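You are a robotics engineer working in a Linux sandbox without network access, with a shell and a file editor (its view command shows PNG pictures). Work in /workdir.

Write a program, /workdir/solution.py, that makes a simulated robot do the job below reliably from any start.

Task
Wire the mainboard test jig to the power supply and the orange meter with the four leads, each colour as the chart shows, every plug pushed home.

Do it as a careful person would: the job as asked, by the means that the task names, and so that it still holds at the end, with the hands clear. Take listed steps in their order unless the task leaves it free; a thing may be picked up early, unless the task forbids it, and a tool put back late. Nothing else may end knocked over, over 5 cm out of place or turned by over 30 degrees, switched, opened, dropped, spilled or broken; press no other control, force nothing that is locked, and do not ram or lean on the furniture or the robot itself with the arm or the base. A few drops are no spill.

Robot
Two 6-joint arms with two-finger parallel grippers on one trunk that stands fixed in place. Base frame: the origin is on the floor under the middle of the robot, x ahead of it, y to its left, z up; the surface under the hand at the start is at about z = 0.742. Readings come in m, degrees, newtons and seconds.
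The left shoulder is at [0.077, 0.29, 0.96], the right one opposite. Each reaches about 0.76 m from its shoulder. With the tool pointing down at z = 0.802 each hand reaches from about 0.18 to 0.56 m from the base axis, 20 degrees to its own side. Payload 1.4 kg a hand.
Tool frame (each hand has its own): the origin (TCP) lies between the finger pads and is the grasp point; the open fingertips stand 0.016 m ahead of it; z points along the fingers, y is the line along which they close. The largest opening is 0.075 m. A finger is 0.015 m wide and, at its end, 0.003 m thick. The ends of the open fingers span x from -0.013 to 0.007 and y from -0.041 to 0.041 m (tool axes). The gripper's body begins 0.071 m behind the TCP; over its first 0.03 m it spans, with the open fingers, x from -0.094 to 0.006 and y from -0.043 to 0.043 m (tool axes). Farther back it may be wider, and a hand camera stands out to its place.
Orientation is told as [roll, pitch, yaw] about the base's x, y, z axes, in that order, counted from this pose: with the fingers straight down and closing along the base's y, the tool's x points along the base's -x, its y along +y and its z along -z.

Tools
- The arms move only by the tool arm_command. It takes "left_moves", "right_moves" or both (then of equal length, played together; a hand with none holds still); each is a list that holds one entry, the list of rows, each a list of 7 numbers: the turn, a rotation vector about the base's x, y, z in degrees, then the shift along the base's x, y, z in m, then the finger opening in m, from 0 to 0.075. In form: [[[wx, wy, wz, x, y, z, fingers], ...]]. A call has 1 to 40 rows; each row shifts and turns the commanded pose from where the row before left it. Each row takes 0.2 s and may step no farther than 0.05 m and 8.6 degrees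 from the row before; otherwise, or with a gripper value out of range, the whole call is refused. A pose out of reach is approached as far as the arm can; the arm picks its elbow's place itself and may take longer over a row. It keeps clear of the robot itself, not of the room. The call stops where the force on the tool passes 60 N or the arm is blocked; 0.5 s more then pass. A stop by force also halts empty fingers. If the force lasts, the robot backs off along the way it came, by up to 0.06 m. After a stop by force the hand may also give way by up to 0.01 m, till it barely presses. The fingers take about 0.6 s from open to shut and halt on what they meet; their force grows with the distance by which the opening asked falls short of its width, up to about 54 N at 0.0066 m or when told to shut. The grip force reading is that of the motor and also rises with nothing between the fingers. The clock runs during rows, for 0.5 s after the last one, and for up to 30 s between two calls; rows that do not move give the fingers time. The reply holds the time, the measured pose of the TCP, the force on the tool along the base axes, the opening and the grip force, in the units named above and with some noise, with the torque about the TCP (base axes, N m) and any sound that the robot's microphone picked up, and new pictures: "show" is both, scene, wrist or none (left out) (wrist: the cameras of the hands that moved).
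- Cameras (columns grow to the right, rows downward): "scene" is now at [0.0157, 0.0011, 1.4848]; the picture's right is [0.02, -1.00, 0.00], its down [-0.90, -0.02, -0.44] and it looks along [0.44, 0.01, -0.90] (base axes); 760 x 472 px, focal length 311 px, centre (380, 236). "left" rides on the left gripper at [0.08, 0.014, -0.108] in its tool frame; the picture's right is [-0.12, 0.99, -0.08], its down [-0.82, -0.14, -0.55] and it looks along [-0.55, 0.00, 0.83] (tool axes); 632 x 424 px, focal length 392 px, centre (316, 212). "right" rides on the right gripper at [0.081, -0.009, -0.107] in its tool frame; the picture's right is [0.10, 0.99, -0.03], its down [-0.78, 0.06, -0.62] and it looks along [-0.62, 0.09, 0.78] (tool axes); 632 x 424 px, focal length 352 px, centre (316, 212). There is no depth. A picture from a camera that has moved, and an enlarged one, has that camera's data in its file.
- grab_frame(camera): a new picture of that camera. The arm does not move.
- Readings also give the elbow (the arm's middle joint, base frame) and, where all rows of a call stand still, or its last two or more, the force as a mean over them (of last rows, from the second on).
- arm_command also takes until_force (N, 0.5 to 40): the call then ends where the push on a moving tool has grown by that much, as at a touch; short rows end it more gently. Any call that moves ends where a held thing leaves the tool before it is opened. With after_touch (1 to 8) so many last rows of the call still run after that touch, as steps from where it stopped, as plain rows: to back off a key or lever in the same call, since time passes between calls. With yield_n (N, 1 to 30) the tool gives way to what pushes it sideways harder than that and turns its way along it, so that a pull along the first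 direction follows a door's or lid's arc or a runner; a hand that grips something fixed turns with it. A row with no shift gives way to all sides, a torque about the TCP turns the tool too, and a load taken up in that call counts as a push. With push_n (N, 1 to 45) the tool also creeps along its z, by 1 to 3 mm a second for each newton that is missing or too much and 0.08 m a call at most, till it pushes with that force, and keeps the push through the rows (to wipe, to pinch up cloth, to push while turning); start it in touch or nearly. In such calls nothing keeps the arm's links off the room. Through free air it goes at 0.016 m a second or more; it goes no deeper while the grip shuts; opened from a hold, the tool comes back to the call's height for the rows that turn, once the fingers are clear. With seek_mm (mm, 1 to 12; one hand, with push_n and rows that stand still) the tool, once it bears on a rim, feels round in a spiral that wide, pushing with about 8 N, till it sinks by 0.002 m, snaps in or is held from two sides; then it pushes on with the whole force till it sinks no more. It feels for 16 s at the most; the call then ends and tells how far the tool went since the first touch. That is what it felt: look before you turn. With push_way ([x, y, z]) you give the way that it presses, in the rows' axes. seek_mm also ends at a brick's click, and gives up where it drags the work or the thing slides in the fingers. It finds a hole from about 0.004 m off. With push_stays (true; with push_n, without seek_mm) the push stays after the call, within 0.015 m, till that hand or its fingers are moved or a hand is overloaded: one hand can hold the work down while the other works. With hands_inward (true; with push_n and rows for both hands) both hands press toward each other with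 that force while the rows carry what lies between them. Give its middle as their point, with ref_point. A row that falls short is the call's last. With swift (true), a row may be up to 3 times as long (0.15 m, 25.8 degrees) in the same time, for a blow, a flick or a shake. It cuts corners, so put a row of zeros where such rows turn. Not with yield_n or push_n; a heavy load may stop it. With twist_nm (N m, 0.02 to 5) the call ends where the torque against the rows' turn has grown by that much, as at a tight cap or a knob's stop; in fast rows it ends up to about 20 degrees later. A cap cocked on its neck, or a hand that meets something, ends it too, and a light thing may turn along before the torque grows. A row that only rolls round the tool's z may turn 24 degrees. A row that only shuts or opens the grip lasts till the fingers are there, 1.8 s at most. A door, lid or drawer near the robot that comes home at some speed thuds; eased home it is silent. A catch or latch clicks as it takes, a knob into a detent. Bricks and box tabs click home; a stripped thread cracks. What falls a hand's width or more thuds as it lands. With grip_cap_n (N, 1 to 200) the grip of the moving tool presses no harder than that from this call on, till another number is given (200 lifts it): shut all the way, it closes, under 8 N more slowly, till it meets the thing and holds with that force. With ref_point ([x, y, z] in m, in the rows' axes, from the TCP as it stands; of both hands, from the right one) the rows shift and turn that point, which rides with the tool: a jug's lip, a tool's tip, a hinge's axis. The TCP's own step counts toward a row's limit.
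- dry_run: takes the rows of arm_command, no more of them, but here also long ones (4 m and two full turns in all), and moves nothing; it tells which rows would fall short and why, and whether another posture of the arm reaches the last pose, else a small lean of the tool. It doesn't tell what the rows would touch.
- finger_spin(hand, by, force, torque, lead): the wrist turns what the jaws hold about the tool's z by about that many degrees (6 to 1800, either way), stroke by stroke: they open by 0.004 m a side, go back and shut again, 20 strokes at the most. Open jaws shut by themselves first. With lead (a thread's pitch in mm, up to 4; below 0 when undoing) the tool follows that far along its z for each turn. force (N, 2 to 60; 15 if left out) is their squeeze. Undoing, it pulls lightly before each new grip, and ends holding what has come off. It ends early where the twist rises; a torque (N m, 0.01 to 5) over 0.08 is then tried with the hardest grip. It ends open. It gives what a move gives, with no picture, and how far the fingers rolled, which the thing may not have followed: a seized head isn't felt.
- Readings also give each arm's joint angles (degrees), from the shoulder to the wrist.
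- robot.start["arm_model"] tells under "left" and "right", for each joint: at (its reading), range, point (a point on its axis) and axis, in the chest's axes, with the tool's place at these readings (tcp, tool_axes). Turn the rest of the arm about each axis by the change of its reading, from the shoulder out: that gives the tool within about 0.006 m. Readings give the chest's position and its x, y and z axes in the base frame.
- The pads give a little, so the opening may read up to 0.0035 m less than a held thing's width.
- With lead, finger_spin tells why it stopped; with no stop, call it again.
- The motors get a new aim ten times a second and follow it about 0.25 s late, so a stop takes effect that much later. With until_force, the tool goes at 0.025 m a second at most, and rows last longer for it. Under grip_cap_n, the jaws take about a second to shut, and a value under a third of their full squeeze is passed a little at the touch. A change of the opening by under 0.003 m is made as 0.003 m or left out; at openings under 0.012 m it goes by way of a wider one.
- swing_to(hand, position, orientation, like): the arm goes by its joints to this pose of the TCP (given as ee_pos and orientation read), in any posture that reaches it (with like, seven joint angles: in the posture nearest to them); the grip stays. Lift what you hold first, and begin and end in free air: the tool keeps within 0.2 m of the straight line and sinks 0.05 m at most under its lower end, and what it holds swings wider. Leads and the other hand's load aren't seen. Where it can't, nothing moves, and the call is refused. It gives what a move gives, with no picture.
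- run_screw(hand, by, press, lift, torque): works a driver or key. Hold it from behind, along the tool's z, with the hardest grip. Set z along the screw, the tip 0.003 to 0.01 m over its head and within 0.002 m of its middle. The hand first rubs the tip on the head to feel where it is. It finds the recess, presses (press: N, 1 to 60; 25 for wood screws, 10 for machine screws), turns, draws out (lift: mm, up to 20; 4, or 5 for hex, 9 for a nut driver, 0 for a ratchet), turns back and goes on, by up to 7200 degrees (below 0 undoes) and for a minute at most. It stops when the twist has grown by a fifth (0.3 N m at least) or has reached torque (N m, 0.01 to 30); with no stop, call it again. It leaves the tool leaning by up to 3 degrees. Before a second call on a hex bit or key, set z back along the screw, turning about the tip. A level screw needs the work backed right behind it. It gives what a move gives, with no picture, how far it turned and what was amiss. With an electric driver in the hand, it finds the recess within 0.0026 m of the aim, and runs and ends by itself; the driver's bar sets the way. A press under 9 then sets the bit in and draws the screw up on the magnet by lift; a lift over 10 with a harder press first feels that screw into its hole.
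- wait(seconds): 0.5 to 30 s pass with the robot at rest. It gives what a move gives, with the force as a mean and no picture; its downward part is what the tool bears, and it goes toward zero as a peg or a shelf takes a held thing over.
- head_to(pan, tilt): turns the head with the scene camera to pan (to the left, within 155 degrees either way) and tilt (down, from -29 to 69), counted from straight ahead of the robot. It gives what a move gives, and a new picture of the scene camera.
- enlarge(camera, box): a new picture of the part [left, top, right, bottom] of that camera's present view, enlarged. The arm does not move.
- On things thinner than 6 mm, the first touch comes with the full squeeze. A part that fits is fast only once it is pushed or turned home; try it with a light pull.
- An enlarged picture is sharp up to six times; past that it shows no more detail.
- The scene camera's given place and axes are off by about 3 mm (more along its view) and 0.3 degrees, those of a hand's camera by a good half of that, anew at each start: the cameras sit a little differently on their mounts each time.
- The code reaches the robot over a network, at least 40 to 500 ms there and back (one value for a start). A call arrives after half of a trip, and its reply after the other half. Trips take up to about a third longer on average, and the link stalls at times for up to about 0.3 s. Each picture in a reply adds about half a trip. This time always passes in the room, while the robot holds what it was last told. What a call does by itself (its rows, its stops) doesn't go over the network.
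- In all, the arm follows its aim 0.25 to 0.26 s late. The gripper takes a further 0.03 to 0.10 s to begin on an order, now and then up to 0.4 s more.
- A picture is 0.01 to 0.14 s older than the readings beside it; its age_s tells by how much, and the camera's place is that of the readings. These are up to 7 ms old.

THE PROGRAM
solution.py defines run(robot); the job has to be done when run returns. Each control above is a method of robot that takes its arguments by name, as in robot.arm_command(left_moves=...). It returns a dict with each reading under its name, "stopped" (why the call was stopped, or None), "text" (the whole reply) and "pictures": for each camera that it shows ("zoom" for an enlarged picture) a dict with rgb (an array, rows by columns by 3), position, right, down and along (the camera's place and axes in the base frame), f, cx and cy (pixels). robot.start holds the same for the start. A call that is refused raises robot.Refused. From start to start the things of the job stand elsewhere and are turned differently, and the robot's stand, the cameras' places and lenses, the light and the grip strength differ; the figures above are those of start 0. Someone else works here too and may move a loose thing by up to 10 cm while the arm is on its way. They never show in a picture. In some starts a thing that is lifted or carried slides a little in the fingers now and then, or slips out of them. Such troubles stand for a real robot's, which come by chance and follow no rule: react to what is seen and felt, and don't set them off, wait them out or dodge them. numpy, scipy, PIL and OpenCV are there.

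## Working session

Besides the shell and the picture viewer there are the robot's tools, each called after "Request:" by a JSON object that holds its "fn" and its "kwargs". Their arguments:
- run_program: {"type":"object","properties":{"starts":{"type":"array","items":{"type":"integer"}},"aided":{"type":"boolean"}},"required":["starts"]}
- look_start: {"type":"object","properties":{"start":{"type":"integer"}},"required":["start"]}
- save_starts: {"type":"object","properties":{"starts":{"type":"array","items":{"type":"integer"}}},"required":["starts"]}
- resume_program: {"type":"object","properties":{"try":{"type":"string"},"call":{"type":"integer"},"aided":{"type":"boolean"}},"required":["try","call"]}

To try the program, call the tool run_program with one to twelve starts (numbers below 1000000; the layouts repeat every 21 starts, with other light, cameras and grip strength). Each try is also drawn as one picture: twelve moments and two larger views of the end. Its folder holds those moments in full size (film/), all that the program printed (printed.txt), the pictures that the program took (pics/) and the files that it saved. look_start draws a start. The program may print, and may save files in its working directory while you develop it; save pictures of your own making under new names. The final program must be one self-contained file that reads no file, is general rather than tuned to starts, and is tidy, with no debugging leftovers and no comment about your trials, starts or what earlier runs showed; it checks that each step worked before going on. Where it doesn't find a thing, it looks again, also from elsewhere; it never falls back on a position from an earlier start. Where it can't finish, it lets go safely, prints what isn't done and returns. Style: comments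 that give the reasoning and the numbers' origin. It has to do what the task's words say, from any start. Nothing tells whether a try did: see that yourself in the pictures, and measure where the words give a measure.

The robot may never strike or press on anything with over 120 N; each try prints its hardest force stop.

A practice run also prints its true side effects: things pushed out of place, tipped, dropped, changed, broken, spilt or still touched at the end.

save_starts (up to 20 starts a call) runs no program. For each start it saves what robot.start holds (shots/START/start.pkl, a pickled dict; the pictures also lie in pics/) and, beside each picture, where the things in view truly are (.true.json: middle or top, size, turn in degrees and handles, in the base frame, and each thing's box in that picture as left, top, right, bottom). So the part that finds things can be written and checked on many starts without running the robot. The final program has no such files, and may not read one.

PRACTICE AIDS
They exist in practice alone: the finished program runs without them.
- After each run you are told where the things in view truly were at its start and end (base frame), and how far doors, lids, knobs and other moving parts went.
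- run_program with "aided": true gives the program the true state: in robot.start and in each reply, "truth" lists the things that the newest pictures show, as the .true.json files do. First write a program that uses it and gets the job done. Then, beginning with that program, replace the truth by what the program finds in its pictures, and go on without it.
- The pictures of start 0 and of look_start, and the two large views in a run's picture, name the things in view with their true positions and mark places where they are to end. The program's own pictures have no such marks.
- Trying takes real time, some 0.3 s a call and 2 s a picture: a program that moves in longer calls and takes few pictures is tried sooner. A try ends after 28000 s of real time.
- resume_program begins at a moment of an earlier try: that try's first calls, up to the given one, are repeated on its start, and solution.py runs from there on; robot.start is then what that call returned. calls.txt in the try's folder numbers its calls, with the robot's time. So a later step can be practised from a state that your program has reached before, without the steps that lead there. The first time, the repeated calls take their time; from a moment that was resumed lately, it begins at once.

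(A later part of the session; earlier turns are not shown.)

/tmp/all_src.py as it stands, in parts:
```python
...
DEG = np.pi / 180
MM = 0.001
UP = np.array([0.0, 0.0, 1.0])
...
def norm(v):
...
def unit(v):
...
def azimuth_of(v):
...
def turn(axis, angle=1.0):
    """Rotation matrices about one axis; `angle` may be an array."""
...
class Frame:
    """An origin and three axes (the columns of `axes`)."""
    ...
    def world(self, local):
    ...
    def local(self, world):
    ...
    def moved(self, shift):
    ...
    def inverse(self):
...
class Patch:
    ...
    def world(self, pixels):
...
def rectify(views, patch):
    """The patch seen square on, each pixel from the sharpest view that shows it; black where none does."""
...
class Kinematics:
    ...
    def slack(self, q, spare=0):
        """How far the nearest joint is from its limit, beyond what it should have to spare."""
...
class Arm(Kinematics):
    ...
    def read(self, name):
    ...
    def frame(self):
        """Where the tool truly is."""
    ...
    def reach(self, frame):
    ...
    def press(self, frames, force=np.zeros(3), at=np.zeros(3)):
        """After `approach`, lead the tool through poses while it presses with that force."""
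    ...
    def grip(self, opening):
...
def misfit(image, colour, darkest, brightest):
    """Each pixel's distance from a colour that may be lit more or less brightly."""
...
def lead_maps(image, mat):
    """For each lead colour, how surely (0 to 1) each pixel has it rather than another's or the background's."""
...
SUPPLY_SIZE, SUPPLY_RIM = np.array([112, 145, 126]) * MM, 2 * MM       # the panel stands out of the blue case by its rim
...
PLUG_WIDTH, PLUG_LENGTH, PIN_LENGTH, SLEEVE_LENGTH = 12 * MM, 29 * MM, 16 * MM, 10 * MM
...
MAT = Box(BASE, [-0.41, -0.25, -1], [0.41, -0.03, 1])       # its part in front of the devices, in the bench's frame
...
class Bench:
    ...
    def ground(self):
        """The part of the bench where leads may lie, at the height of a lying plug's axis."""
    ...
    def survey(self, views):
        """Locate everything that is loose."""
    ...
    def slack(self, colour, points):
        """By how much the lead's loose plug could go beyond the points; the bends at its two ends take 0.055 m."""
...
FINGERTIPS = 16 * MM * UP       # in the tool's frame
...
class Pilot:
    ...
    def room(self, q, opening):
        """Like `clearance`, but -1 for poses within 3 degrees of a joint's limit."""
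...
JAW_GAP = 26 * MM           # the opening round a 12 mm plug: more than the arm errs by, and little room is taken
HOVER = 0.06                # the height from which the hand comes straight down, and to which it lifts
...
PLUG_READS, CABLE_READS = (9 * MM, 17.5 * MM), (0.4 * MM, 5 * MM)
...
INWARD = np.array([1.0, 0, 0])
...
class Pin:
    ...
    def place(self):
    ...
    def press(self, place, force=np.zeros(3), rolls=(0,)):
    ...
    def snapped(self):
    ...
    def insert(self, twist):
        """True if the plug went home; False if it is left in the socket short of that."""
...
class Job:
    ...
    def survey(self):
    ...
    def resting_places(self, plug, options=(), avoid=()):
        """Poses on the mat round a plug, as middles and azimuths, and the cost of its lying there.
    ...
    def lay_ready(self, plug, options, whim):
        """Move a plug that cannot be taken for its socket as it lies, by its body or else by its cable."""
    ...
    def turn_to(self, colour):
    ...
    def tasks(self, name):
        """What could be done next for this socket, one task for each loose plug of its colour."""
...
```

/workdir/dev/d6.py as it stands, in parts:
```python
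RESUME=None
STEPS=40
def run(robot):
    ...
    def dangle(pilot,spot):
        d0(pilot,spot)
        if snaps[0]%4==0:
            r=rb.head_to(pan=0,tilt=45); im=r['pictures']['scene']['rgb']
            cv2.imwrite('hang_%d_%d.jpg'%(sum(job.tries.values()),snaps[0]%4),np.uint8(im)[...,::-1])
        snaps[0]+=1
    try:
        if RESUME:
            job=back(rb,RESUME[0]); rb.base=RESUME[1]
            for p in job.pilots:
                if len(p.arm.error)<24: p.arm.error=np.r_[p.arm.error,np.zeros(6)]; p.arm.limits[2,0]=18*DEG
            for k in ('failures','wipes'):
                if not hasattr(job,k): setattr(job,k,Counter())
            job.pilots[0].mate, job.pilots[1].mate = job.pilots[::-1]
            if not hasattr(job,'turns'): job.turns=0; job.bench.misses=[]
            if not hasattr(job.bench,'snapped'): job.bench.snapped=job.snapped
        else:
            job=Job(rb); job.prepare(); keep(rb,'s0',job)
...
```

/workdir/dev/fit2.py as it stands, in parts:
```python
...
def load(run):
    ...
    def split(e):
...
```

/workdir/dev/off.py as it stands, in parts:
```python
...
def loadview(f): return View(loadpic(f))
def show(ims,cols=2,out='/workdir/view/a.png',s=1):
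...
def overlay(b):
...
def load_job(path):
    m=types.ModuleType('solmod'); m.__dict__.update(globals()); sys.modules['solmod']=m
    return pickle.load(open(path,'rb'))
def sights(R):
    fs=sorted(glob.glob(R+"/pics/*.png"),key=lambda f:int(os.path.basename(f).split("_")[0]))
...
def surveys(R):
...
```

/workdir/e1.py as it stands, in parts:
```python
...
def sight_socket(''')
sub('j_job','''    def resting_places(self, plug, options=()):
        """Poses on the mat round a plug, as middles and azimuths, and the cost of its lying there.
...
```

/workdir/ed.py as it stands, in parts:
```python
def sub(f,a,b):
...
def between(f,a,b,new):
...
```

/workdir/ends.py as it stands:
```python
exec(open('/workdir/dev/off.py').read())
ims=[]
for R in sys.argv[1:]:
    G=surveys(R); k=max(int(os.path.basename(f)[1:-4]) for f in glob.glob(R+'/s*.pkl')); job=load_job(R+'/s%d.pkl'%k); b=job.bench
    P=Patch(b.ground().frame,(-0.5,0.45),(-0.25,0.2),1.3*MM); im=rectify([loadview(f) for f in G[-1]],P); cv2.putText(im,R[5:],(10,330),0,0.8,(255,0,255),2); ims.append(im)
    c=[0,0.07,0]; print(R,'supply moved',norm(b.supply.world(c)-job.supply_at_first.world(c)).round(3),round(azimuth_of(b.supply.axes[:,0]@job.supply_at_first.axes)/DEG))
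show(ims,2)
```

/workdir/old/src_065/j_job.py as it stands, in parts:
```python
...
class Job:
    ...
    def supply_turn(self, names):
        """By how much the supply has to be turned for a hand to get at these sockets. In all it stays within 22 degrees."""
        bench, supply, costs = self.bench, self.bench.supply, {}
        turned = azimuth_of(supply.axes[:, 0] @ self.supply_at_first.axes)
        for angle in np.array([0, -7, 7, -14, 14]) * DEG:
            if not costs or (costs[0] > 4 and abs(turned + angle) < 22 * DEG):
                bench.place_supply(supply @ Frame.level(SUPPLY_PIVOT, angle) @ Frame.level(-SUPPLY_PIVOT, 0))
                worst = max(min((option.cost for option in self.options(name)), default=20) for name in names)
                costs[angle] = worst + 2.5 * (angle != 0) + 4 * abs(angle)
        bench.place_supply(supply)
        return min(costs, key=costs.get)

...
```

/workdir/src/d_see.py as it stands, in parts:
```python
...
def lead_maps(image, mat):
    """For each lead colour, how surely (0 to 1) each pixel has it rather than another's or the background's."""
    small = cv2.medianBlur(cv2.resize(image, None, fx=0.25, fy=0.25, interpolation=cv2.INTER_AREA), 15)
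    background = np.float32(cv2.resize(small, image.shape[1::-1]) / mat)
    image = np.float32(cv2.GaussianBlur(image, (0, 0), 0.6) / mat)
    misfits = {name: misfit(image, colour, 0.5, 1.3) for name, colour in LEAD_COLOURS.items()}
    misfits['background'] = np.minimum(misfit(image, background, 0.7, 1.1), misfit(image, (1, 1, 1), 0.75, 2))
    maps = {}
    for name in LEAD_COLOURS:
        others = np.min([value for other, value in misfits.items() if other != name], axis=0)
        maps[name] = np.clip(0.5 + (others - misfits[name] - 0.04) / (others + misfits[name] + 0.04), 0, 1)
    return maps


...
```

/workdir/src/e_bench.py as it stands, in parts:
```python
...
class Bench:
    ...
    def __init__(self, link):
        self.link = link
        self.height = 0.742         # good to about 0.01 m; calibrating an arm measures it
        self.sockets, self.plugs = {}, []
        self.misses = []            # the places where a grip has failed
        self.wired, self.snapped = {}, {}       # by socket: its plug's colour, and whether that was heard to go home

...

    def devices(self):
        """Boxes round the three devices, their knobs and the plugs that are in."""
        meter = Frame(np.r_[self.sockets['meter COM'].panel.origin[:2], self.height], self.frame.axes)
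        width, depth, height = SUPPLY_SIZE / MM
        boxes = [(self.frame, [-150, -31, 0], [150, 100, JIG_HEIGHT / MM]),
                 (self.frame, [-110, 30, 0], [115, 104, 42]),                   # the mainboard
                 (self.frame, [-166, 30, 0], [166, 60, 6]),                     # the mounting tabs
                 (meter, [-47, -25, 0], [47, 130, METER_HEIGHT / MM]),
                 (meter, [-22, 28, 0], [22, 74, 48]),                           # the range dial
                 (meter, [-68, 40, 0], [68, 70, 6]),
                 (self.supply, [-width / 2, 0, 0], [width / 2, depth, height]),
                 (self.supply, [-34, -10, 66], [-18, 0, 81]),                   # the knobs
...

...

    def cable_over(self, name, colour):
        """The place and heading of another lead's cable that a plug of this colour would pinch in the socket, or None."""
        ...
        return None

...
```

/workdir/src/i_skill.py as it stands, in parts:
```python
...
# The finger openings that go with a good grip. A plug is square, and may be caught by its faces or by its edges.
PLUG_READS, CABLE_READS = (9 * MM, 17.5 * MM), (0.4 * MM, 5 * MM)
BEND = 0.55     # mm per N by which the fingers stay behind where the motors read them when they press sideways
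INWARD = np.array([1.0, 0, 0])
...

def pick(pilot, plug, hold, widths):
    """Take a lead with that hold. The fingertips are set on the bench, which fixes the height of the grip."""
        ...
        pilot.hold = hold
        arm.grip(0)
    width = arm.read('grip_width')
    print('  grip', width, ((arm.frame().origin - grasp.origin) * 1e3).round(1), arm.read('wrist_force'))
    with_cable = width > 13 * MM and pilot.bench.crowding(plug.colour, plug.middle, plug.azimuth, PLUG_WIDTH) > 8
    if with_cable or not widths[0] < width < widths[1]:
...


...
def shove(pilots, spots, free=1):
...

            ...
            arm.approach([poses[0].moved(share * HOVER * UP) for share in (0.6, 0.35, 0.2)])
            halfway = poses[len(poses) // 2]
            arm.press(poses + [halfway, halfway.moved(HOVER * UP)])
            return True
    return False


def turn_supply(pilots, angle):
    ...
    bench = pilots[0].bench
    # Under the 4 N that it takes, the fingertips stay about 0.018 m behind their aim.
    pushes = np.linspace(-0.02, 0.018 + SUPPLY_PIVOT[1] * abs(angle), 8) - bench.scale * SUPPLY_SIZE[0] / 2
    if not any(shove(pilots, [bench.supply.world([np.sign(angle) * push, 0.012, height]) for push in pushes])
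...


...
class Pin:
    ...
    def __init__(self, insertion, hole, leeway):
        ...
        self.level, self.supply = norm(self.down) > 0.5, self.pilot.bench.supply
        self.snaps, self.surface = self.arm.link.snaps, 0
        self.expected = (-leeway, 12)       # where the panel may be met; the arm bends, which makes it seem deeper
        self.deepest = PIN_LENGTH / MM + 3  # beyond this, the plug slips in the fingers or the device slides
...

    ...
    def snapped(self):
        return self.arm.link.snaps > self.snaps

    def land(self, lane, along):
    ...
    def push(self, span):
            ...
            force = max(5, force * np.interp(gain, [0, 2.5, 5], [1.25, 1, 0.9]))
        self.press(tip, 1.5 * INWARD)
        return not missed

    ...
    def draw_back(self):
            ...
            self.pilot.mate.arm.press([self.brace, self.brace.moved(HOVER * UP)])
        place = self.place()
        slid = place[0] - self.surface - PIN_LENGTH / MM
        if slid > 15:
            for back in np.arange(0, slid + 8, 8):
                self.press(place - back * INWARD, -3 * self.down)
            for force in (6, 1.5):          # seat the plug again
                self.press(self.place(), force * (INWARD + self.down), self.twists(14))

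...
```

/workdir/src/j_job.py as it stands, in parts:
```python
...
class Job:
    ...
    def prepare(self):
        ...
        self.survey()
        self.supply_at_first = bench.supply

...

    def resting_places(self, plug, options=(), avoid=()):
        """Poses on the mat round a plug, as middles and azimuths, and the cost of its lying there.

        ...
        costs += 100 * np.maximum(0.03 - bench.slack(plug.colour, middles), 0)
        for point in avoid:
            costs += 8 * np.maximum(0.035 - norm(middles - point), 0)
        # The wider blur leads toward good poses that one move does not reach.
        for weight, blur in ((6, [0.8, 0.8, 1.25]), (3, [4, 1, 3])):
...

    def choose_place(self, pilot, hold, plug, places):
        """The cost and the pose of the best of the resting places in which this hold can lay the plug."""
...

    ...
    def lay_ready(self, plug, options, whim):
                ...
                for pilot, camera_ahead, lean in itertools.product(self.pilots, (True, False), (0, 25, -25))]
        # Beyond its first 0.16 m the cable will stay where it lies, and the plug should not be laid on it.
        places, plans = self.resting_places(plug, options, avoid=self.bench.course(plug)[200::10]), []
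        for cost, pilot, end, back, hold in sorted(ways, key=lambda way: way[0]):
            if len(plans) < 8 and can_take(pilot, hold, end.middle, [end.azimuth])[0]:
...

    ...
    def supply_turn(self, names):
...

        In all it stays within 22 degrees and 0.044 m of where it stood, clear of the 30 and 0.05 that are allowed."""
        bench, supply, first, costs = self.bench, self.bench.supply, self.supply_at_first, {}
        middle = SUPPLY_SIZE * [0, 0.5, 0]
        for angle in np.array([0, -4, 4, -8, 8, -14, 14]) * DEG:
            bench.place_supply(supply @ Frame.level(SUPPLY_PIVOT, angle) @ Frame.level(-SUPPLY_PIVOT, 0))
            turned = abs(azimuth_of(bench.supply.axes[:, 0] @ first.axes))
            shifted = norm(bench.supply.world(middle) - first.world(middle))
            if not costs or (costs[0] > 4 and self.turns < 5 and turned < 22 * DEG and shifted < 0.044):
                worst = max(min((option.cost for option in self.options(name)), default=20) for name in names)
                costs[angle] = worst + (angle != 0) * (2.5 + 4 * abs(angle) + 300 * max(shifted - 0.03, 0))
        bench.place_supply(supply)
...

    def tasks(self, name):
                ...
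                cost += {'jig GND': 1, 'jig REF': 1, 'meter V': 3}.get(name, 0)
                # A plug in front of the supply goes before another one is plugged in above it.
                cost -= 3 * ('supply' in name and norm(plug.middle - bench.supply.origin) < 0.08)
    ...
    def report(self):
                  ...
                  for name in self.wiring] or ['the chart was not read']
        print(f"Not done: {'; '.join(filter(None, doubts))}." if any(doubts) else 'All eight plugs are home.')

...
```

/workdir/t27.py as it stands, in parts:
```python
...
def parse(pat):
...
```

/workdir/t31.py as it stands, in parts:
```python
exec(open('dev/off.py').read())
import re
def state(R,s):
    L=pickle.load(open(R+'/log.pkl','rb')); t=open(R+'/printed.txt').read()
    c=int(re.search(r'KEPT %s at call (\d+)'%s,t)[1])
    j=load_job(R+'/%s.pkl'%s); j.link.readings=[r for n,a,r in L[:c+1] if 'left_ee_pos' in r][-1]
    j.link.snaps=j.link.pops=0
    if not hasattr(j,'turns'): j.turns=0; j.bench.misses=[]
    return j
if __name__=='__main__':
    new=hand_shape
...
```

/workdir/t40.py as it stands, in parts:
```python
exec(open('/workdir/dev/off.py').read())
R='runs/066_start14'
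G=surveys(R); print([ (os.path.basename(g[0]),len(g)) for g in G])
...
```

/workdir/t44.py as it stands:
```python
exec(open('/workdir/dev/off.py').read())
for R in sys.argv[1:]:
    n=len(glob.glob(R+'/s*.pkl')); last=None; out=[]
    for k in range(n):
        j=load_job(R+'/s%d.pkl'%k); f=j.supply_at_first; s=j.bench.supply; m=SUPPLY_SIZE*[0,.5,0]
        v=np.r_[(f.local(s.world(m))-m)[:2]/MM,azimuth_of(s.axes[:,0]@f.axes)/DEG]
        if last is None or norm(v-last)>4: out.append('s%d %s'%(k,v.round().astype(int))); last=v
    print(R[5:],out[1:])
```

```bash
cd /workdir && cat > e67.py <<'E'
import sys; sys.path.insert(0,'/workdir')
from ed import *
sub('i_skill','''PLUG_READS, CABLE_READS = (9 * MM, 17.5 * MM), (0.4 * MM, 5 * MM)
''','''PLUG_READS, EDGE_READS, CABLE_READS = (9 * MM, 17.5 * MM), (12.5 * MM, 17.5 * MM), (0.4 * MM, 5 * MM)
''')
sub('i_skill','''def pick(pilot, plug, hold, widths):''','''def square_up(pilot, grasp):
    """Change a grip on a plug's edges, in which it would swivel under the push, for one on its faces.

    It is the cable's twist that stands a plug on an edge. So the hand rolls until the fingers meet its faces,
    and rolls back with just so much play between them that it settles on the bench."""
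    arm, lying = pilot.arm, grasp @ pilot.hold.inverse()
    for roll in (25 * DEG, -25 * DEG):
        poses = [lying @ Frame((4 * share - 1) * MM * UP, turn(INWARD, share * roll)) @ pilot.hold
                 for share in np.linspace(0, 1, 6)]
        if (EDGE_READS[0] < arm.read('grip_width') < EDGE_READS[1] and
                pilot.room(arm.reach(poses[-1].moved(6 * MM * UP))[None], JAW_GAP)[0] > 0):
            arm.grip(21 * MM)
            arm.press(poses)
            print('  rolled', roll / DEG, ((arm.frame().origin - poses[-1].origin) * 1e3).round(1), arm.read('wrist_force'), arm.grip(0))
            arm.grip(arm.grip(0) + 3.5 * MM)
            arm.press(poses[::-1])
            arm.grip(0)
            print('  squared', arm.read('grip_width'), ((arm.frame().origin - grasp.origin) * 1e3).round(1), arm.read('wrist_force'))


def pick(pilot, plug, hold, widths):''')
sub('i_skill','''        arm.grip(0)
    width = arm.read('grip_width')
''','''        arm.grip(0)
        square_up(pilot, grasp)
    width = arm.read('grip_width')
''')
sub('i_skill','with_cable = width > 13 * MM and','with_cable = width > EDGE_READS[0] and')
sub('i_skill','''            halfway = poses[len(poses) // 2]
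            arm.press(poses + [halfway, halfway.moved(HOVER * UP)])
''','''            rise = 0
            for pose in poses:
                arm.press([pose.moved(rise * UP)])
                print('    shove', ((arm.frame().world(FINGERTIPS) - pose.world(FINGERTIPS)) * 1e3).round(1), arm.read('wrist_force'), round(rise * 1e3, 1))
                # A leaning hand that is held back digs in, by 8 N for each millimetre; friction reads as about 5.
                rise += max(arm.read('wrist_force')[2] - 5, 0) / 8 * MM
            halfway = poses[len(poses) // 2].moved(rise * UP)
            arm.press([halfway, halfway.moved(HOVER * UP)])
''')
sub('i_skill','abs(angle), 8) - bench.scale','abs(angle), 20) - bench.scale')
sub('i_skill','''        self.press(tip, 1.5 * INWARD)
''','''        self.press(tip - max((tip - mouth) @ down - 3, 0) * down, 1.5 * INWARD)      # right a plug that has tilted
''')
sub('i_skill','''        self.snaps, self.surface = self.arm.link.snaps, 0
''','''        self.plugs_home, self.surface = self.arm.link.snaps - self.arm.link.pops, 0
''')
sub('i_skill','''        return self.arm.link.snaps > self.snaps
''','''        return self.arm.link.snaps - self.arm.link.pops > self.plugs_home
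''')
between('i_skill','''        place = self.place()
        slid = place[0] - self.surface - PIN_LENGTH / MM
''','''            for force in (6, 1.5):''','''        place, snapped = self.place(), self.snapped()
        slid = place[0] - self.surface - PIN_LENGTH / MM
        if snapped:         # the plug holds well enough to make up for earlier tries too
            slid += max(self.pilot.bench.strayed(self.supply)[0] @ self.hole.axes[:, 0], 0) / MM
        if slid > 15:
            for back in np.arange(0, slid + 8, 8):
                if self.snapped() == snapped and self.arm.slack(self.arm.reach(self.pose(place - back * INWARD))) > 0:
                    self.press(place - back * INWARD, -3 * self.down)
''')
sub('e_bench','''    def devices(self):''','''    def strayed(self, supply):
        """For a pose of the supply, the shift of its middle and the size of its turn from where it belongs."""
        middle = SUPPLY_SIZE * [0, 0.5, 0]
        return (supply.world(middle) - self.supply_home.world(middle),
                abs(azimuth_of(supply.axes[:, 0] @ self.supply_home.axes)))

    def devices(self):''')
sub('j_job','self.supply_at_first = bench.supply','bench.supply_home = bench.supply')
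sub('j_job','''        bench, supply, first, costs = self.bench, self.bench.supply, self.supply_at_first, {}
        middle = SUPPLY_SIZE * [0, 0.5, 0]
''','''        bench, supply, costs = self.bench, self.bench.supply, {}
''')
sub('j_job','''            turned = abs(azimuth_of(bench.supply.axes[:, 0] @ first.axes))
            shifted = norm(bench.supply.world(middle) - first.world(middle))
''','''            shift, turned = bench.strayed(bench.supply)
''')
sub('j_job','and shifted < 0.044):','and norm(shift) < 0.044):')
sub('j_job','max(shifted - 0.03, 0))','max(norm(shift) - 0.03, 0))')
sub('j_job','''        print(f"Not done:''','''        if self.bench.supply_home:
            shift, turned = self.bench.strayed(self.bench.supply)
            doubts.append((norm(shift) > 0.05 or turned > 30 * DEG) and 'the supply has been pushed out of place')
        print(f"Not done:''')
sub('e_bench','''        self.misses = []''','''        self.supply_home = None     # where the supply stood at first
        self.misses = []''')
# the lead at the bench's edge
sub('j_job','def resting_places(self, plug, options=(), avoid=()):','def resting_places(self, plug, options=()):')
sub('j_job','''        for point in avoid:
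            costs += 8 * np.maximum(0.035 - norm(middles - point), 0)
''','')
sub('j_job','''        # Beyond its first 0.16 m the cable will stay where it lies, and the plug should not be laid on it.
        places, plans = self.resting_places(plug, options, avoid=self.bench.course(plug)[200::10]), []
''','''        middles, azimuths, costs = self.resting_places(plug, options)
        places, plans = (middles, azimuths, costs + self.cable_costs(plug, middles)), []
''')
sub('j_job','''    def choose_place(self''','''    def cable_costs(self, plug, middles):
        """What the way that its cable lies adds to the cost of moving the plug to each of these places."""
        course = self.bench.course(plug)
        # Beyond its first 0.16 m the cable will stay where it lies, and the plug should not be laid on it.
        costs = sum(8 * np.maximum(0.035 - norm(middles - point), 0) for point in course[200::10])
        # A loop that hangs over the bench's edge takes up any slack that it is given, and draws the plugs after it.
        for i in np.flatnonzero(self.bench.frame.local(course)[:, 1] < MAT.low[1])[:1]:
            taut = norm(np.diff(course[:i + 1], axis=0)).sum() + 0.04
            costs = costs + 100 * np.maximum(taut - norm(middles - course[i]), 0)
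        return costs

    def choose_place(self''')
E
python3 e67.py && cat ed.py && sed -i 's/j.supply_at_first/getattr(j,"supply_at_first",None) or j.bench.supply_home/' t44.py && grep -n supply_at_first *.py *.sh dev/*.py | cut -c1-160
```

```text
def sub(f,a,b):
    f='/workdir/src/'+f+'.py'; s=open(f).read(); assert s.count(a)==1,(f,a,s.count(a)); open(f,'w').write(s.replace(a,b))
def between(f,a,b,new):
    f='/workdir/src/'+f+'.py'; s=open(f).read(); i=s.index(a); j=s.index(b,i) if b else len(s); open(f,'w').write(s[:i]+new+s[j:])
e67.py:73:sub('j_job','self.supply_at_first = bench.supply','bench.supply_home = bench.supply')
e67.py:74:sub('j_job','''        bench, supply, first, costs = self.bench, self.bench.supply, self.supply_at_first, {}
ends.py:6:    c=[0,0.07,0]; print(R,'supply moved',norm(b.supply.world(c)-job.supply_at_first.world(c)).round(3),round(azimuth_of(b.supply.axes[:,0]@job.supply_
solution.py:1623:        self.supply_at_first = bench.supply
solution.py:1758:        bench, supply, first, costs = self.bench, self.bench.supply, self.supply_at_first, {}
t44.py:5:        j=load_job(R+'/s%d.pkl'%k); f=getattr(j,"supply_at_first",None) or j.bench.supply_home; s=j.bench.supply; m=SUPPLY_SIZE*[0,.5,0]
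t7.py:11:j=Job.__new__(Job); j.bench=b; j.pilots=[Pilot(fake_arm(8,s),b) for s in ('left','right')]; j.wiring=b.wiring; j.tries=dict.fromkeys(SOCKET_NAMES,0); j
```

```bash
cd /workdir && sed -i 's/job.supply_at_first/job.bench.supply_home/g' ends.py && python3 - <<'E'
s=open('/workdir/dev/off.py').read()
s=s.replace("    return pickle.load(open(path,'rb'))\ndef sights","    j=pickle.load(open(path,'rb'))\n    if hasattr(j,'supply_at_first'): j.bench.supply_home=j.supply_at_first\n    return j\ndef sights")
open('/workdir/dev/off.py','w').write(s)
s=open('/workdir/dev/d6.py').read()
s=s.replace("""            job=back(rb,RESUME[0]); rb.base=RESUME[1]
""","""            import re
            best=[]
            for R,k in RESUME:
                R='/workdir/runs/'+R; c=int(re.search(r'KEPT s%d at call (\\d+)'%k,open(R+'/printed.txt').read())[1])
                t=float([l for l in open(R+'/calls.txt') if l.startswith('%d '%c)][0].split()[1]); best.append((abs(t-robot.start['time']),R+'/s%d.pkl'%k,c))
            print('RESUME',min(best)); job=back(rb,min(best)[1]); rb.base=min(best)[2]
            if hasattr(job,'supply_at_first'): job.bench.supply_home=job.supply_at_first
""")
open('/workdir/dev/d6.py','w').write(s)
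E
cat > t46.py <<'E'
s=open('t31.py').read(); exec(s[:s.index("if __name__")])
def pick(pilot,plug,hold,w): pass
def lay_down(pilot,place): pass
def rake(*a): pass
j=state('runs/066_start14','s3')
for t in j.tasks('jig REF'):
    print(t.cost,t.insertion is not None,[(o.pilot.arm.side,round(o.cost,1)) for o in t.options])
    if not t.insertion:
        j.turn_to('blue'); c=j.bench.frame.local(j.bench.course(t.plug)); print(len(c),c[:,1].min())
        for k in range(3): j.lay_ready(t.plug,t.options,0.3)
E
python3 t46.py; python3 -c "
import pickle
L=pickle.load(open('/workdir/runs/066_start14/log.pkl','rb')); print(L[196][0],[k for k in L[196][2]])"
```

```text
   task jig REF [ 0.36 -0.24] 335 covered 0.0 crowd 76 4.5
6.533333333333333 False [('left', np.float64(0.0)), ('right', np.float64(0.3)), ('left', np.float64(0.9))]
527 -0.26960000000000006
  stage right 4.99 0 [ 0.36  -0.241  0.29  -0.2  ] 335 -25
  stage right 4.9 0 [ 0.36  -0.241  0.297 -0.205] 335 -25
  stage right 4.84 0 [ 0.36  -0.241  0.309 -0.205] 335 -25
   task jig REF [-0.05 -0.23] 111 covered 0.0 crowd 0 2.0
4.0 False [('right', np.float64(0.0))]
527 -0.26960000000000006
  stage left 9.23 0 [-0.054 -0.234 -0.109 -0.2  ] 111 91
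  stage left 9.3 0 [-0.054 -0.234 -0.106 -0.19 ] 111 91
  stage left 9.3 0 [-0.054 -0.234 -0.112 -0.2  ] 111 91
enlarge ['stopped', 'text', '3.60 times; it has an f, cx and cy of its own', 'pictures']
```

```bash
cd /workdir && grep -n "def cable_costs" -A12 src/j_job.py && cat > e68.py <<'E'
import sys; sys.path.insert(0,'/workdir')
from ed import *
between('j_job','''        for i in np.flatnonzero(self.bench.frame.local(course)''','''        return costs

    def choose_place''','''        for far_side in course[self.bench.frame.local(course)[:, 1] < MAT.low[1]][-1:]:
            costs = costs + 100 * np.maximum(norm(plug.middle - far_side) + 0.04 - norm(middles - far_side), 0)
''')
sub('d_see','''    misfits['background'] = np.minimum(misfit(image, background, 0.7, 1.1), misfit(image, (1, 1, 1), 0.75, 2))
''','''    stripes = np.median(image, axis=1, keepdims=True)       # such as the strip of wood along the bench's edge
    misfits['background'] = np.min([misfit(image, background, 0.7, 1.1), misfit(image, stripes, 0.8, 1.2),
                                    misfit(image, (1, 1, 1), 0.75, 2)], axis=0)
''')
E
python3 e68.py; cat > t47.py <<'E'
exec(open('/workdir/dev/off.py').read())
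ims=[]
for R in sorted(glob.glob('runs/066_start*')+glob.glob('runs/065_start*')):
    G=surveys(R); n=len(glob.glob(R+'/s*.pkl')); G=G[3:]
    for k in (0,min(n-1,4)):
        b=load_job(R+'/s%d.pkl'%k).bench; P=b.ground(); im=rectify([loadview(f) for f in G[k]],P)
        new={c:m*b.visible for c,m in lead_maps(im,b.mat).items()}
        d={c:int(((b.maps[c]>0.6)&(new[c]<0.6)).sum()) for c in new}
        if max(d.values())>150:
            print(R,k,d)
            if k==0 or len(ims)<0:
                a=overlay(b); b.maps=new; c=overlay(b); ims+=[np.vstack([im[-90:],a[-90:],c[-90:]])]
show(ims[:8],2,s=0.6)
E
python3 t47.py
```

```text
100:    def cable_costs(self, plug, middles):
101-        """What the way that its cable lies adds to the cost of moving the plug to each of these places."""
102-        course = self.bench.course(plug)
103-        # Beyond its first 0.16 m the cable will stay where it lies, and the plug should not be laid on it.
104-        costs = sum(8 * np.maximum(0.035 - norm(middles - point), 0) for point in course[200::10])
105-        # A loop that hangs over the bench's edge takes up any slack that it is given, and draws the plugs after it.
106-        for i in np.flatnonzero(self.bench.frame.local(course)[:, 1] < MAT.low[1])[:1]:
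107-            taut = norm(np.diff(course[:i + 1], axis=0)).sum() + 0.04
108-            costs = costs + 100 * np.maximum(taut - norm(middles - course[i]), 0)
109-        return costs
110-
111-    def choose_place(self, pilot, hold, plug, places):
112-        """The cost and the pose of the best of the resting places in which this hold can lay the plug."""
runs/065_start106 0 {'red': 48, 'black': 117, 'blue': 30, 'yellow': 174}
runs/065_start106 4 {'red': 6, 'black': 167, 'blue': 54, 'yellow': 376}
runs/065_start109 0 {'red': 50, 'black': 27, 'blue': 85, 'yellow': 171}
runs/065_start110 0 {'red': 145, 'black': 122, 'blue': 22, 'yellow': 213}
runs/065_start111 0 {'red': 196, 'black': 33, 'blue': 0, 'yellow': 198}
runs/065_start89 0 {'red': 92, 'black': 30, 'blue': 59, 'yellow': 168}
runs/066_start11 0 {'red': 49, 'black': 123, 'blue': 6, 'yellow': 1480}
runs/066_start11 4 {'red': 17, 'black': 134, 'blue': 0, 'yellow': 1133}
runs/066_start14 0 {'red': 29, 'black': 2, 'blue': 0, 'yellow': 986}
runs/066_start14 3 {'red': 22, 'black': 0, 'blue': 0, 'yellow': 963}
runs/066_start15 0 {'red': 131, 'black': 0, 'blue': 0, 'yellow': 275}
runs/066_start15 4 {'red': 103, 'black': 3, 'blue': 0, 'yellow': 374}
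runs/066_start17 0 {'red': 51, 'black': 106, 'blue': 1, 'yellow': 791}
runs/066_start17 4 {'red': 0, 'black': 83, 'blue': 4, 'yellow': 201}
runs/066_start19 0 {'red': 60, 'black': 0, 'blue': 0, 'yellow': 386}
```

View /workdir/view/a.png

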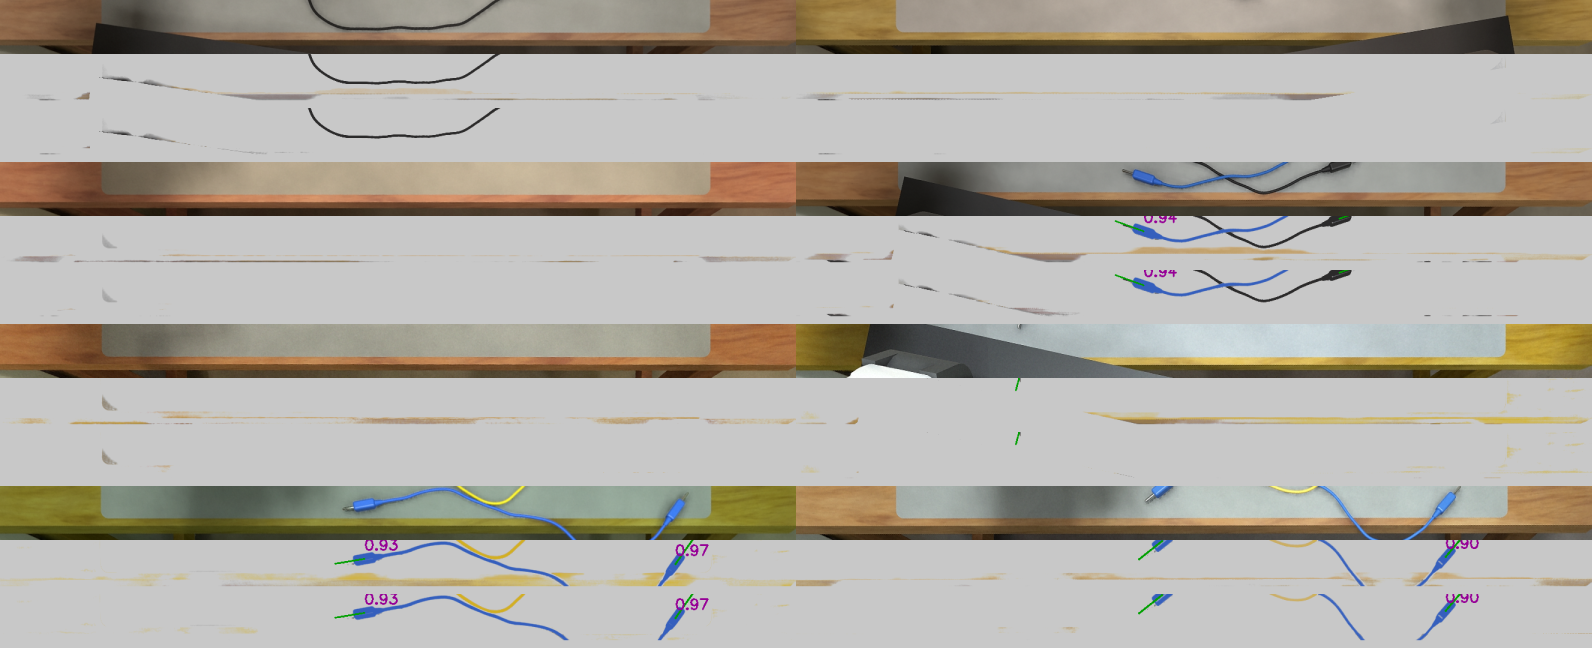

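```bash
cd /workdir && cat > e69.py <<'E'
import sys; sys.path.insert(0,'/workdir')
from ed import *
sub('j_job','''                # A plug in front of the supply goes''','''                # A lead that hangs over the bench's edge is taken up early, by the end that is nearer to that.
                cost -= np.mean(np.cumsum(bench.overhangs(course)) > 0)
                # A plug in front of the supply goes''')
sub('j_job','course[self.bench.frame.local(course)[:, 1] < MAT.low[1]][-1:]','course[self.bench.overhangs(course)][-1:]')
sub('e_bench','''    def cable_over(self''','''    def overhangs(self, points):
        return self.frame.local(points)[:, 1] < MAT.low[1]

    def cable_over(self''')
E
python3 e69.py; cat > t46.py <<'E'
s=open('t31.py').read(); exec(s[:s.index("if __name__")])
def pick(pilot,plug,hold,w): pass
def lay_down(pilot,place): pass
def rake(*a): pass
R='runs/066_start14'; j=state(R,'s3'); j.bench.survey([loadview(f) for f in surveys(R)[6]])
for t in j.tasks('jig REF'):
    print(t.cost,t.insertion is not None,[(o.pilot.arm.side,round(o.cost,1)) for o in t.options])
    if not t.insertion:
        j.turn_to('blue')
        for k in range(3): j.lay_ready(t.plug,t.options,0.3)
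E
python3 t46.py; grep KEPT runs/066_start134/printed.txt | sed -n 6p; grep KEPT runs/066_start13/printed.txt | sed -n 7p; grep KEPT runs/066_start16/printed.txt | sed -n 9p; cat mk.sh
sed -e "s/^RESUME=None/RESUME=[('066_start11',8),('066_start134',5),('066_start14',3),('066_start13',6),('066_start16',8)]/; s/^STEPS=40/STEPS=1/" dev/d6.py > dev/d7.py; sed -i "s/robot.start\['time'\]/T0/; s/            import re$/            import re; rb.start=rb.wait(seconds=0.5); T0=rb.start['time']/" dev/d7.py; bash mk.sh d7
```

```text
   task jig REF [ 0.36 -0.24] 335 covered 0.0 crowd 0 1.0
3.0227703984819736 False [('left', np.float64(0.0)), ('right', np.float64(0.3)), ('left', np.float64(0.9))]
  stage right 3.04 0 [ 0.36  -0.241  0.365 -0.125] 335 -45
  stage right 3.23 0 [ 0.36  -0.241  0.372 -0.13 ] 335 -45
  stage right 2.93 0 [ 0.36  -0.241  0.359 -0.105] 335 -45
1.8813652024634084 True [('left', np.float64(0.0)), ('right', np.float64(0.3)), ('left', np.float64(0.9))]
   task jig REF [-0.05 -0.23] 111 covered 0.0 crowd 0 1.5
3.5313092979127134 False [('right', np.float64(0.0))]
  stage left 9.23 0 [-0.054 -0.234 -0.109 -0.2  ] 111 91
  stage left 9.3 0 [-0.054 -0.234 -0.106 -0.19 ] 111 91
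  stage left 9.3 0 [-0.054 -0.234 -0.112 -0.2  ] 111 91
KEPT s5 at call 410 t 0 cpu 74
KEPT s6 at call 438 t 0 cpu 82
KEPT s8 at call 779 t 0 cpu 96
cd /workdir; cat src/*.py dev/devlib.py dev/$1.py > solution.py; python3 -m pyflakes solution.py 2>/dev/null | head
```

```bash
cd /workdir && grep -n "^RESUME\|^STEPS\|T0" solution.py | cut -c1-200; python3 -c "import ast;ast.parse(open('solution.py').read())"
```

```text
1983:RESUME=[('066_start11',8),('066_start134',5),('066_start14',3),('066_start13',6),('066_start16',8)]
1984:STEPS=1
1996:            import re; rb.start=rb.wait(seconds=0.5); T0=rb.start['time']
2000:                t=float([l for l in open(R+'/calls.txt') if l.startswith('%d '%c)][0].split()[1]); best.append((abs(t-T0),R+'/s%d.pkl'%k,c))
```

Request:
{"fn": "resume_program", "kwargs": {"try": "066_start11", "call": 607}}

```text
start 11: the program ran to its end; ended at 1168 s after 80 calls; force stops 0; side effects: none; picture: runs/067_start11/film.png
truly, at the start (base frame, m): red patch lead middle [0.373, 0.139, 0.735]; red banana plug middle [0.3, 0.36, 0.737], turned 20.0 degrees; red banana plug middle [0.441, -0.084, 0.737], turned 17.0 degrees; yellow patch lead middle [0.407, -0.04, 0.735]; yellow banana plug middle [0.395, 0.181, 0.737], turned 30.0 degrees; yellow banana plug middle [0.463, -0.257, 0.737], turned 30.0 degrees; black patch lead middle [0.321, 0.148, 0.736]; black banana plug middle [0.23, 0.319, 0.737], turned 86.0 degrees; black banana plug middle [0.329, -0.081, 0.737], turned 14.0 degrees; blue patch lead middle [0.355, 0.073, 0.735]; blue banana plug middle [0.343, 0.304, 0.737], turned -5.0 degrees; blue banana plug middle [0.382, -0.16, 0.737], turned 6.0 degrees; small power supply middle [0.455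, 0.369, 0.792], turned -54.0 degrees; orange meter middle [0.574, -0.147, 0.749], turned -78.0 degrees
truly, at the end (base frame, m): red patch lead middle [0.418, 0.291, 0.826]; red banana plug middle [0.449, 0.222, 0.766], turned 82.0 degrees; red banana plug middle [0.418, 0.301, 0.763], turned -55.0 degrees; yellow patch lead middle [0.402, -0.016, 0.754]; yellow banana plug middle [0.377, -0.215, 0.737], turned -163.0 degrees; yellow banana plug middle [0.491, 0.032, 0.767], turned -61.0 degrees; black patch lead middle [0.343, 0.209, 0.774]; black banana plug middle [0.378, 0.355, 0.763], turned 126.0 degrees; black banana plug middle [0.461, 0.168, 0.766], turned -29.0 degrees; blue patch lead middle [0.393, -0.006, 0.778]; blue banana plug middle [0.479, 0.086, 0.766], turned -109.0 degrees; blue banana plug middle [0.393, -0.202, 0.737], turned 5.0 degrees
truly, parts that move: door lever turns from 0 (shut) to 40 (open) degrees: -0 at the start, -0 to -0 on the way, -0 at the end
```

```bash
cd /workdir; grep -v task runs/067_start11/printed.txt | cut -c1-150 | head -9; tail -14 runs/067_start11/printed.txt | cut -c1-150
```

```text
RESUME (1.199999999999818, '/workdir/runs/066_start11/s8.pkl', 607)
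supply + red [-0.1  -0.11] ('left', 0.1, array([-0.64,  0.  ,  0.77]))
  touch -4 [-0.3 -1.4 -0.7] [-3.9, 4.2, 11.8]
  rolled 25.0 [-2.9 -2.2  0.9] [-8.5, 9.3, 15.4] 0.0137
  squared 0.0103 [ 1.3  0.4 -0. ] [0.5, -0.7, 1.6]
  grip 0.0103 [ 1.3  0.4 -0. ] [0.5, -0.7, 1.6]
  ring red 0.83 [ 0.3 -0.4 -0.5] [ 0.1 -0.5 -0.5]
    press [ -4   0 -10] 0 0 [ -3.6   0.4 -11. ] [-1.  1.  1.]
    press [ -2   0 -10] 0 0 [ -2.   -0.4 -11.3] [-1. -1.  1.]
    press [10.  -0.2 -0.5] 5.9 4.7 [11.3 -0.7 -0.3] [-3.  0.  1.]
    press [11.3 -0.2 -0.2] 6.6 5.3 [12.1 -0.6 -0.1] [-8. -1. -5.]
    press [12.1 -0.3 -0.1] 7.7 6.2 [12.7 -1.1  0. ] [-12.  -2.  -9.]
    press [12.7 -0.3  0.2] 9.2 7.4 [12.9 -1.4  0.2] [-11.  -2. -10.]
    press [12.9 -0.4  0.4] 11.3 9 [13.6 -1.6  0.6] [-16.  -2. -12.]
    press [13.6 -0.4  0.8] 13.4 10.7 [14.1 -2.   1.2] [-20.  -1. -19.]
    press [14.1 -0.6  1.5] 16.1 12.9 [15.6 -2.   1.4] [-22.  -2. -23.]
    press [15.6 -0.6  1.7] 17.9 14.3 [16.7 -2.2  1.2] [-21.   1. -18.]
  [675] heard snap stopped None
    press [16.7 -0.6  1.5] 20.4 19.4 [17.3 -2.8  2. ] [-17.   0. -19.]
    press [17.8 -0.6  1.4] 1.5 0 [17.   0.6  0.6] [-3. -2.  1.]
KEPT s9 at call 687 t 0 cpu 6
Not done: meter COM has no plug; meter V has no plug.
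                                                                                                                                                      
```

Request:
{"fn": "resume_program", "kwargs": {"try": "066_start134", "call": 410}}

```text
start 134: the program ran to its end; ended at 766 s after 37 calls; force stops 0; side effects: none; picture: runs/068_start134/film.png
truly, at the start (base frame, m): red patch lead middle [0.316, 0.126, 0.753]; red banana plug middle [0.253, 0.343, 0.755], turned -8.0 degrees; red banana plug middle [0.403, -0.088, 0.755], turned 37.0 degrees; yellow patch lead middle [0.399, 0.034, 0.753]; yellow banana plug middle [0.251, 0.214, 0.755], turned 32.0 degrees; yellow banana plug middle [0.486, -0.173, 0.755], turned 4.0 degrees; black patch lead middle [0.323, 0.134, 0.753]; black banana plug middle [0.187, 0.307, 0.755], turned 6.0 degrees; black banana plug middle [0.525, 0.018, 0.755], turned 70.0 degrees; blue patch lead middle [0.355, -0.118, 0.751]; blue banana plug middle [0.236, 0.081, 0.755], turned 37.0 degrees; blue banana plug middle [0.516, -0.248, 0.755], turned 92.0 degrees; small power supply middle [0.314, 0.451, 0.812], turned -43.0 degrees
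truly, at the end (base frame, m): red patch lead middle [0.311, 0.181, 0.798]; red banana plug middle [0.217, 0.272, 0.755], turned -149.0 degrees; red banana plug middle [0.387, 0.269, 0.786], turned -12.0 degrees; yellow patch lead middle [0.488, 0.045, 0.787]; yellow banana plug middle [0.531, -0.158, 0.755], turned 74.0 degrees; yellow banana plug middle [0.49, 0.094, 0.785], turned -55.0 degrees; black patch lead middle [0.3, 0.174, 0.803]; black banana plug middle [0.29, 0.257, 0.755], turned -70.0 degrees; black banana plug middle [0.416, 0.218, 0.785], turned -12.0 degrees; blue patch lead middle [0.503, 0.01, 0.784]; blue banana plug middle [0.46, 0.144, 0.786], turned 128.0 degrees; blue banana plug middle [0.436, -0.191, 0.755], turned -15.0 degrees
```

```bash
cd /workdir; grep -v task runs/068_start134/printed.txt | cut -c1-150 | head -30; python3 - <<'E'
exec(open('/workdir/dev/off.py').read())
b=load_job(glob.glob('/workdir/runs/068_start134/s*.pkl')[0]).bench; print(b.strayed(b.supply)[0],b.strayed(b.supply)[1]/DEG)
E
```

```text
RESUME (1.099999999999909, '/workdir/runs/066_start134/s5.pkl', 410)
turning supply 14.0
    shove [-1.6  0.3 -0.3] [-0.8, -2.3, 1.8] 0.0
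    shove [-1.1  1.5 -1.3] [-1.4, -1.6, 1.2] 0.0
    shove [-1.7  0.5 -1.5] [0.6, 1.8, -1.6] 0.0
    shove [-2.2  0.2 -1.8] [-0.1, 2.6, -0.9] 0.0
    shove [-2.   0.8 -1.9] [0.8, 2.6, -1.9] 0.0
    shove [-4.1  2.  -1.9] [-0.1, 5.1, -1.0] 0.0
    shove [-7.3  4.3 -3.5] [-2.6, 6.9, 0.9] 0.0
    shove [-10.5   6.7  -4.9] [-3.9, 8.5, 1.0] 0.0
    shove [-13.8   8.9  -6.1] [-6.2, 9.2, 3.4] 0.0
    shove [-17.   10.9  -7.5] [-6.0, 11.4, 3.8] 0.0
    shove [-20.3  13.1  -8.9] [-8.2, 11.9, 5.4] 0.0
    shove [-23.5  15.6 -10. ] [-10.8, 15.3, 6.7] 0.1
    shove [-26.   17.6 -10.1] [-16.8, 17.2, 9.1] 0.3
    shove [-28.6  20.  -10.2] [-22.7, 20.5, 9.4] 0.8
    shove [-29.1  19.3  -8.8] [-21.5, 18.3, 10.0] 1.3
    shove [-29.5  19.2  -7.6] [-18.6, 15.9, 6.9] 1.9
    shove [-29.8  18.6  -6.9] [-20.0, 18.8, 9.6] 2.2
    shove [-30.1  18.5  -6.4] [-20.3, 17.7, 9.5] 2.8
    shove [-30.6  18.2  -5.4] [-20.5, 18.3, 9.5] 3.3
    shove [-31.4  18.2  -4.7] [-20.8, 19.5, 10.9] 3.9
KEPT s6 at call 447 t 0 cpu 9
Not done: supply - has no plug; supply + has no plug; meter COM has no plug; meter V has no plug.
                                                                                                                                                      
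[ 0.0179 -0.0166  0.    ] 1.6838337314649834
```

View /workdir/runs/068_start134/film.png

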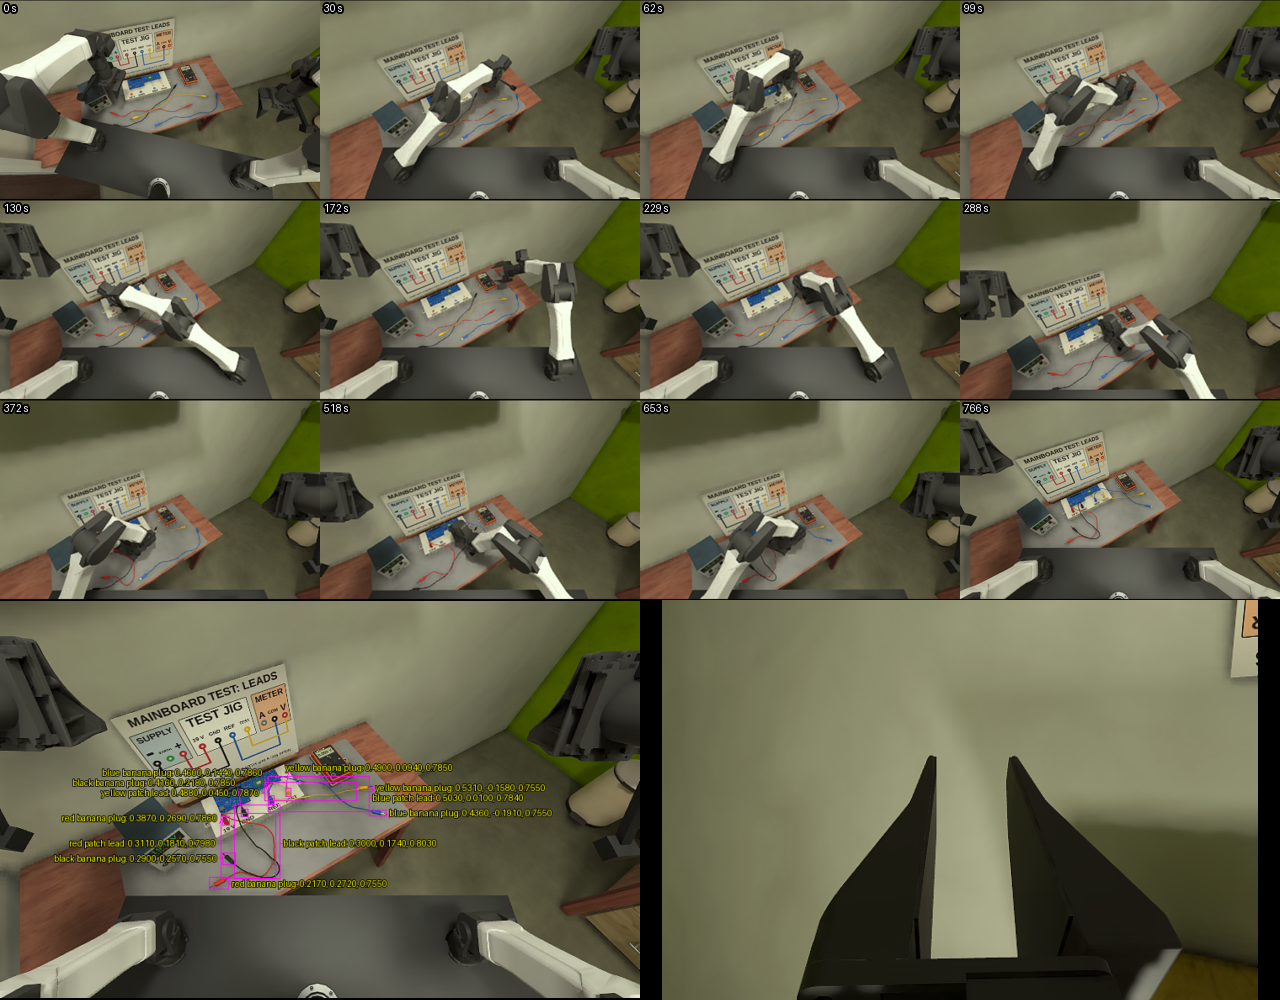

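```bash
cd /workdir && cat > e70.py <<'E'
import sys; sys.path.insert(0,'/workdir')
from ed import *
between('i_skill','''            rise = 0
''','''            return True
    return False''','''            way, force = unit(spots[-1] - spots[0]), 0
            for pose in poses:
                # A leaning hand that is held back would dig in. So it makes up for its lag, and lifts a little.
                arm.press([pose], force * (way + 0.3 * UP), FINGERTIPS)
                lag = (pose.world(FINGERTIPS) - arm.frame().world(FINGERTIPS)) @ way / MM
                print('    shove', round(lag, 1), round(force, 1), ((arm.frame().world(FINGERTIPS) - pose.world(FINGERTIPS)) * 1e3).round(1), arm.read('wrist_force'))
                force = np.clip(force + 0.3 * (lag - 2), 0, 12)     # the wrist gives 1 mm for each 0.3 N
            halfway = poses[len(poses) // 2]
            arm.press([halfway, halfway.moved(HOVER * UP)])
''')
sub('i_skill','''    # Under the 4 N that it takes, the fingertips stay about 0.018 m behind their aim.
    pushes = np.linspace(-0.02, 0.018 +''','''    # Friction and the arm's bending keep the fingertips about 6 mm behind their aim.
    pushes = np.linspace(-0.02, 6 * MM +''')
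E
python3 e70.py; bash mk.sh d7
```

```text
(no output)
```

Request:
{"fn": "resume_program", "kwargs": {"try": "066_start134", "call": 410}}

```text
start 134: the program ran to its end; ended at 766 s after 37 calls; force stops 0; side effects: none; picture: runs/069_start134/film.png
truly, at the start (base frame, m): red patch lead middle [0.316, 0.126, 0.753]; red banana plug middle [0.253, 0.343, 0.755], turned -8.0 degrees; red banana plug middle [0.403, -0.088, 0.755], turned 37.0 degrees; yellow patch lead middle [0.399, 0.034, 0.753]; yellow banana plug middle [0.251, 0.214, 0.755], turned 32.0 degrees; yellow banana plug middle [0.486, -0.173, 0.755], turned 4.0 degrees; black patch lead middle [0.323, 0.134, 0.753]; black banana plug middle [0.187, 0.307, 0.755], turned 6.0 degrees; black banana plug middle [0.525, 0.018, 0.755], turned 70.0 degrees; blue patch lead middle [0.355, -0.118, 0.751]; blue banana plug middle [0.236, 0.081, 0.755], turned 37.0 degrees; blue banana plug middle [0.516, -0.248, 0.755], turned 92.0 degrees; small power supply middle [0.314, 0.451, 0.812], turned -43.0 degrees
truly, at the end (base frame, m): red patch lead middle [0.311, 0.181, 0.798]; red banana plug middle [0.217, 0.272, 0.755], turned -149.0 degrees; red banana plug middle [0.387, 0.269, 0.786], turned -12.0 degrees; yellow patch lead middle [0.488, 0.045, 0.787]; yellow banana plug middle [0.531, -0.158, 0.755], turned 74.0 degrees; yellow banana plug middle [0.49, 0.094, 0.785], turned -55.0 degrees; black patch lead middle [0.3, 0.174, 0.803]; black banana plug middle [0.29, 0.257, 0.755], turned -70.0 degrees; black banana plug middle [0.416, 0.218, 0.785], turned -12.0 degrees; blue patch lead middle [0.503, 0.01, 0.784]; blue banana plug middle [0.46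, 0.144, 0.786], turned 128.0 degrees; blue banana plug middle [0.436, -0.191, 0.755], turned -15.0 degrees
```

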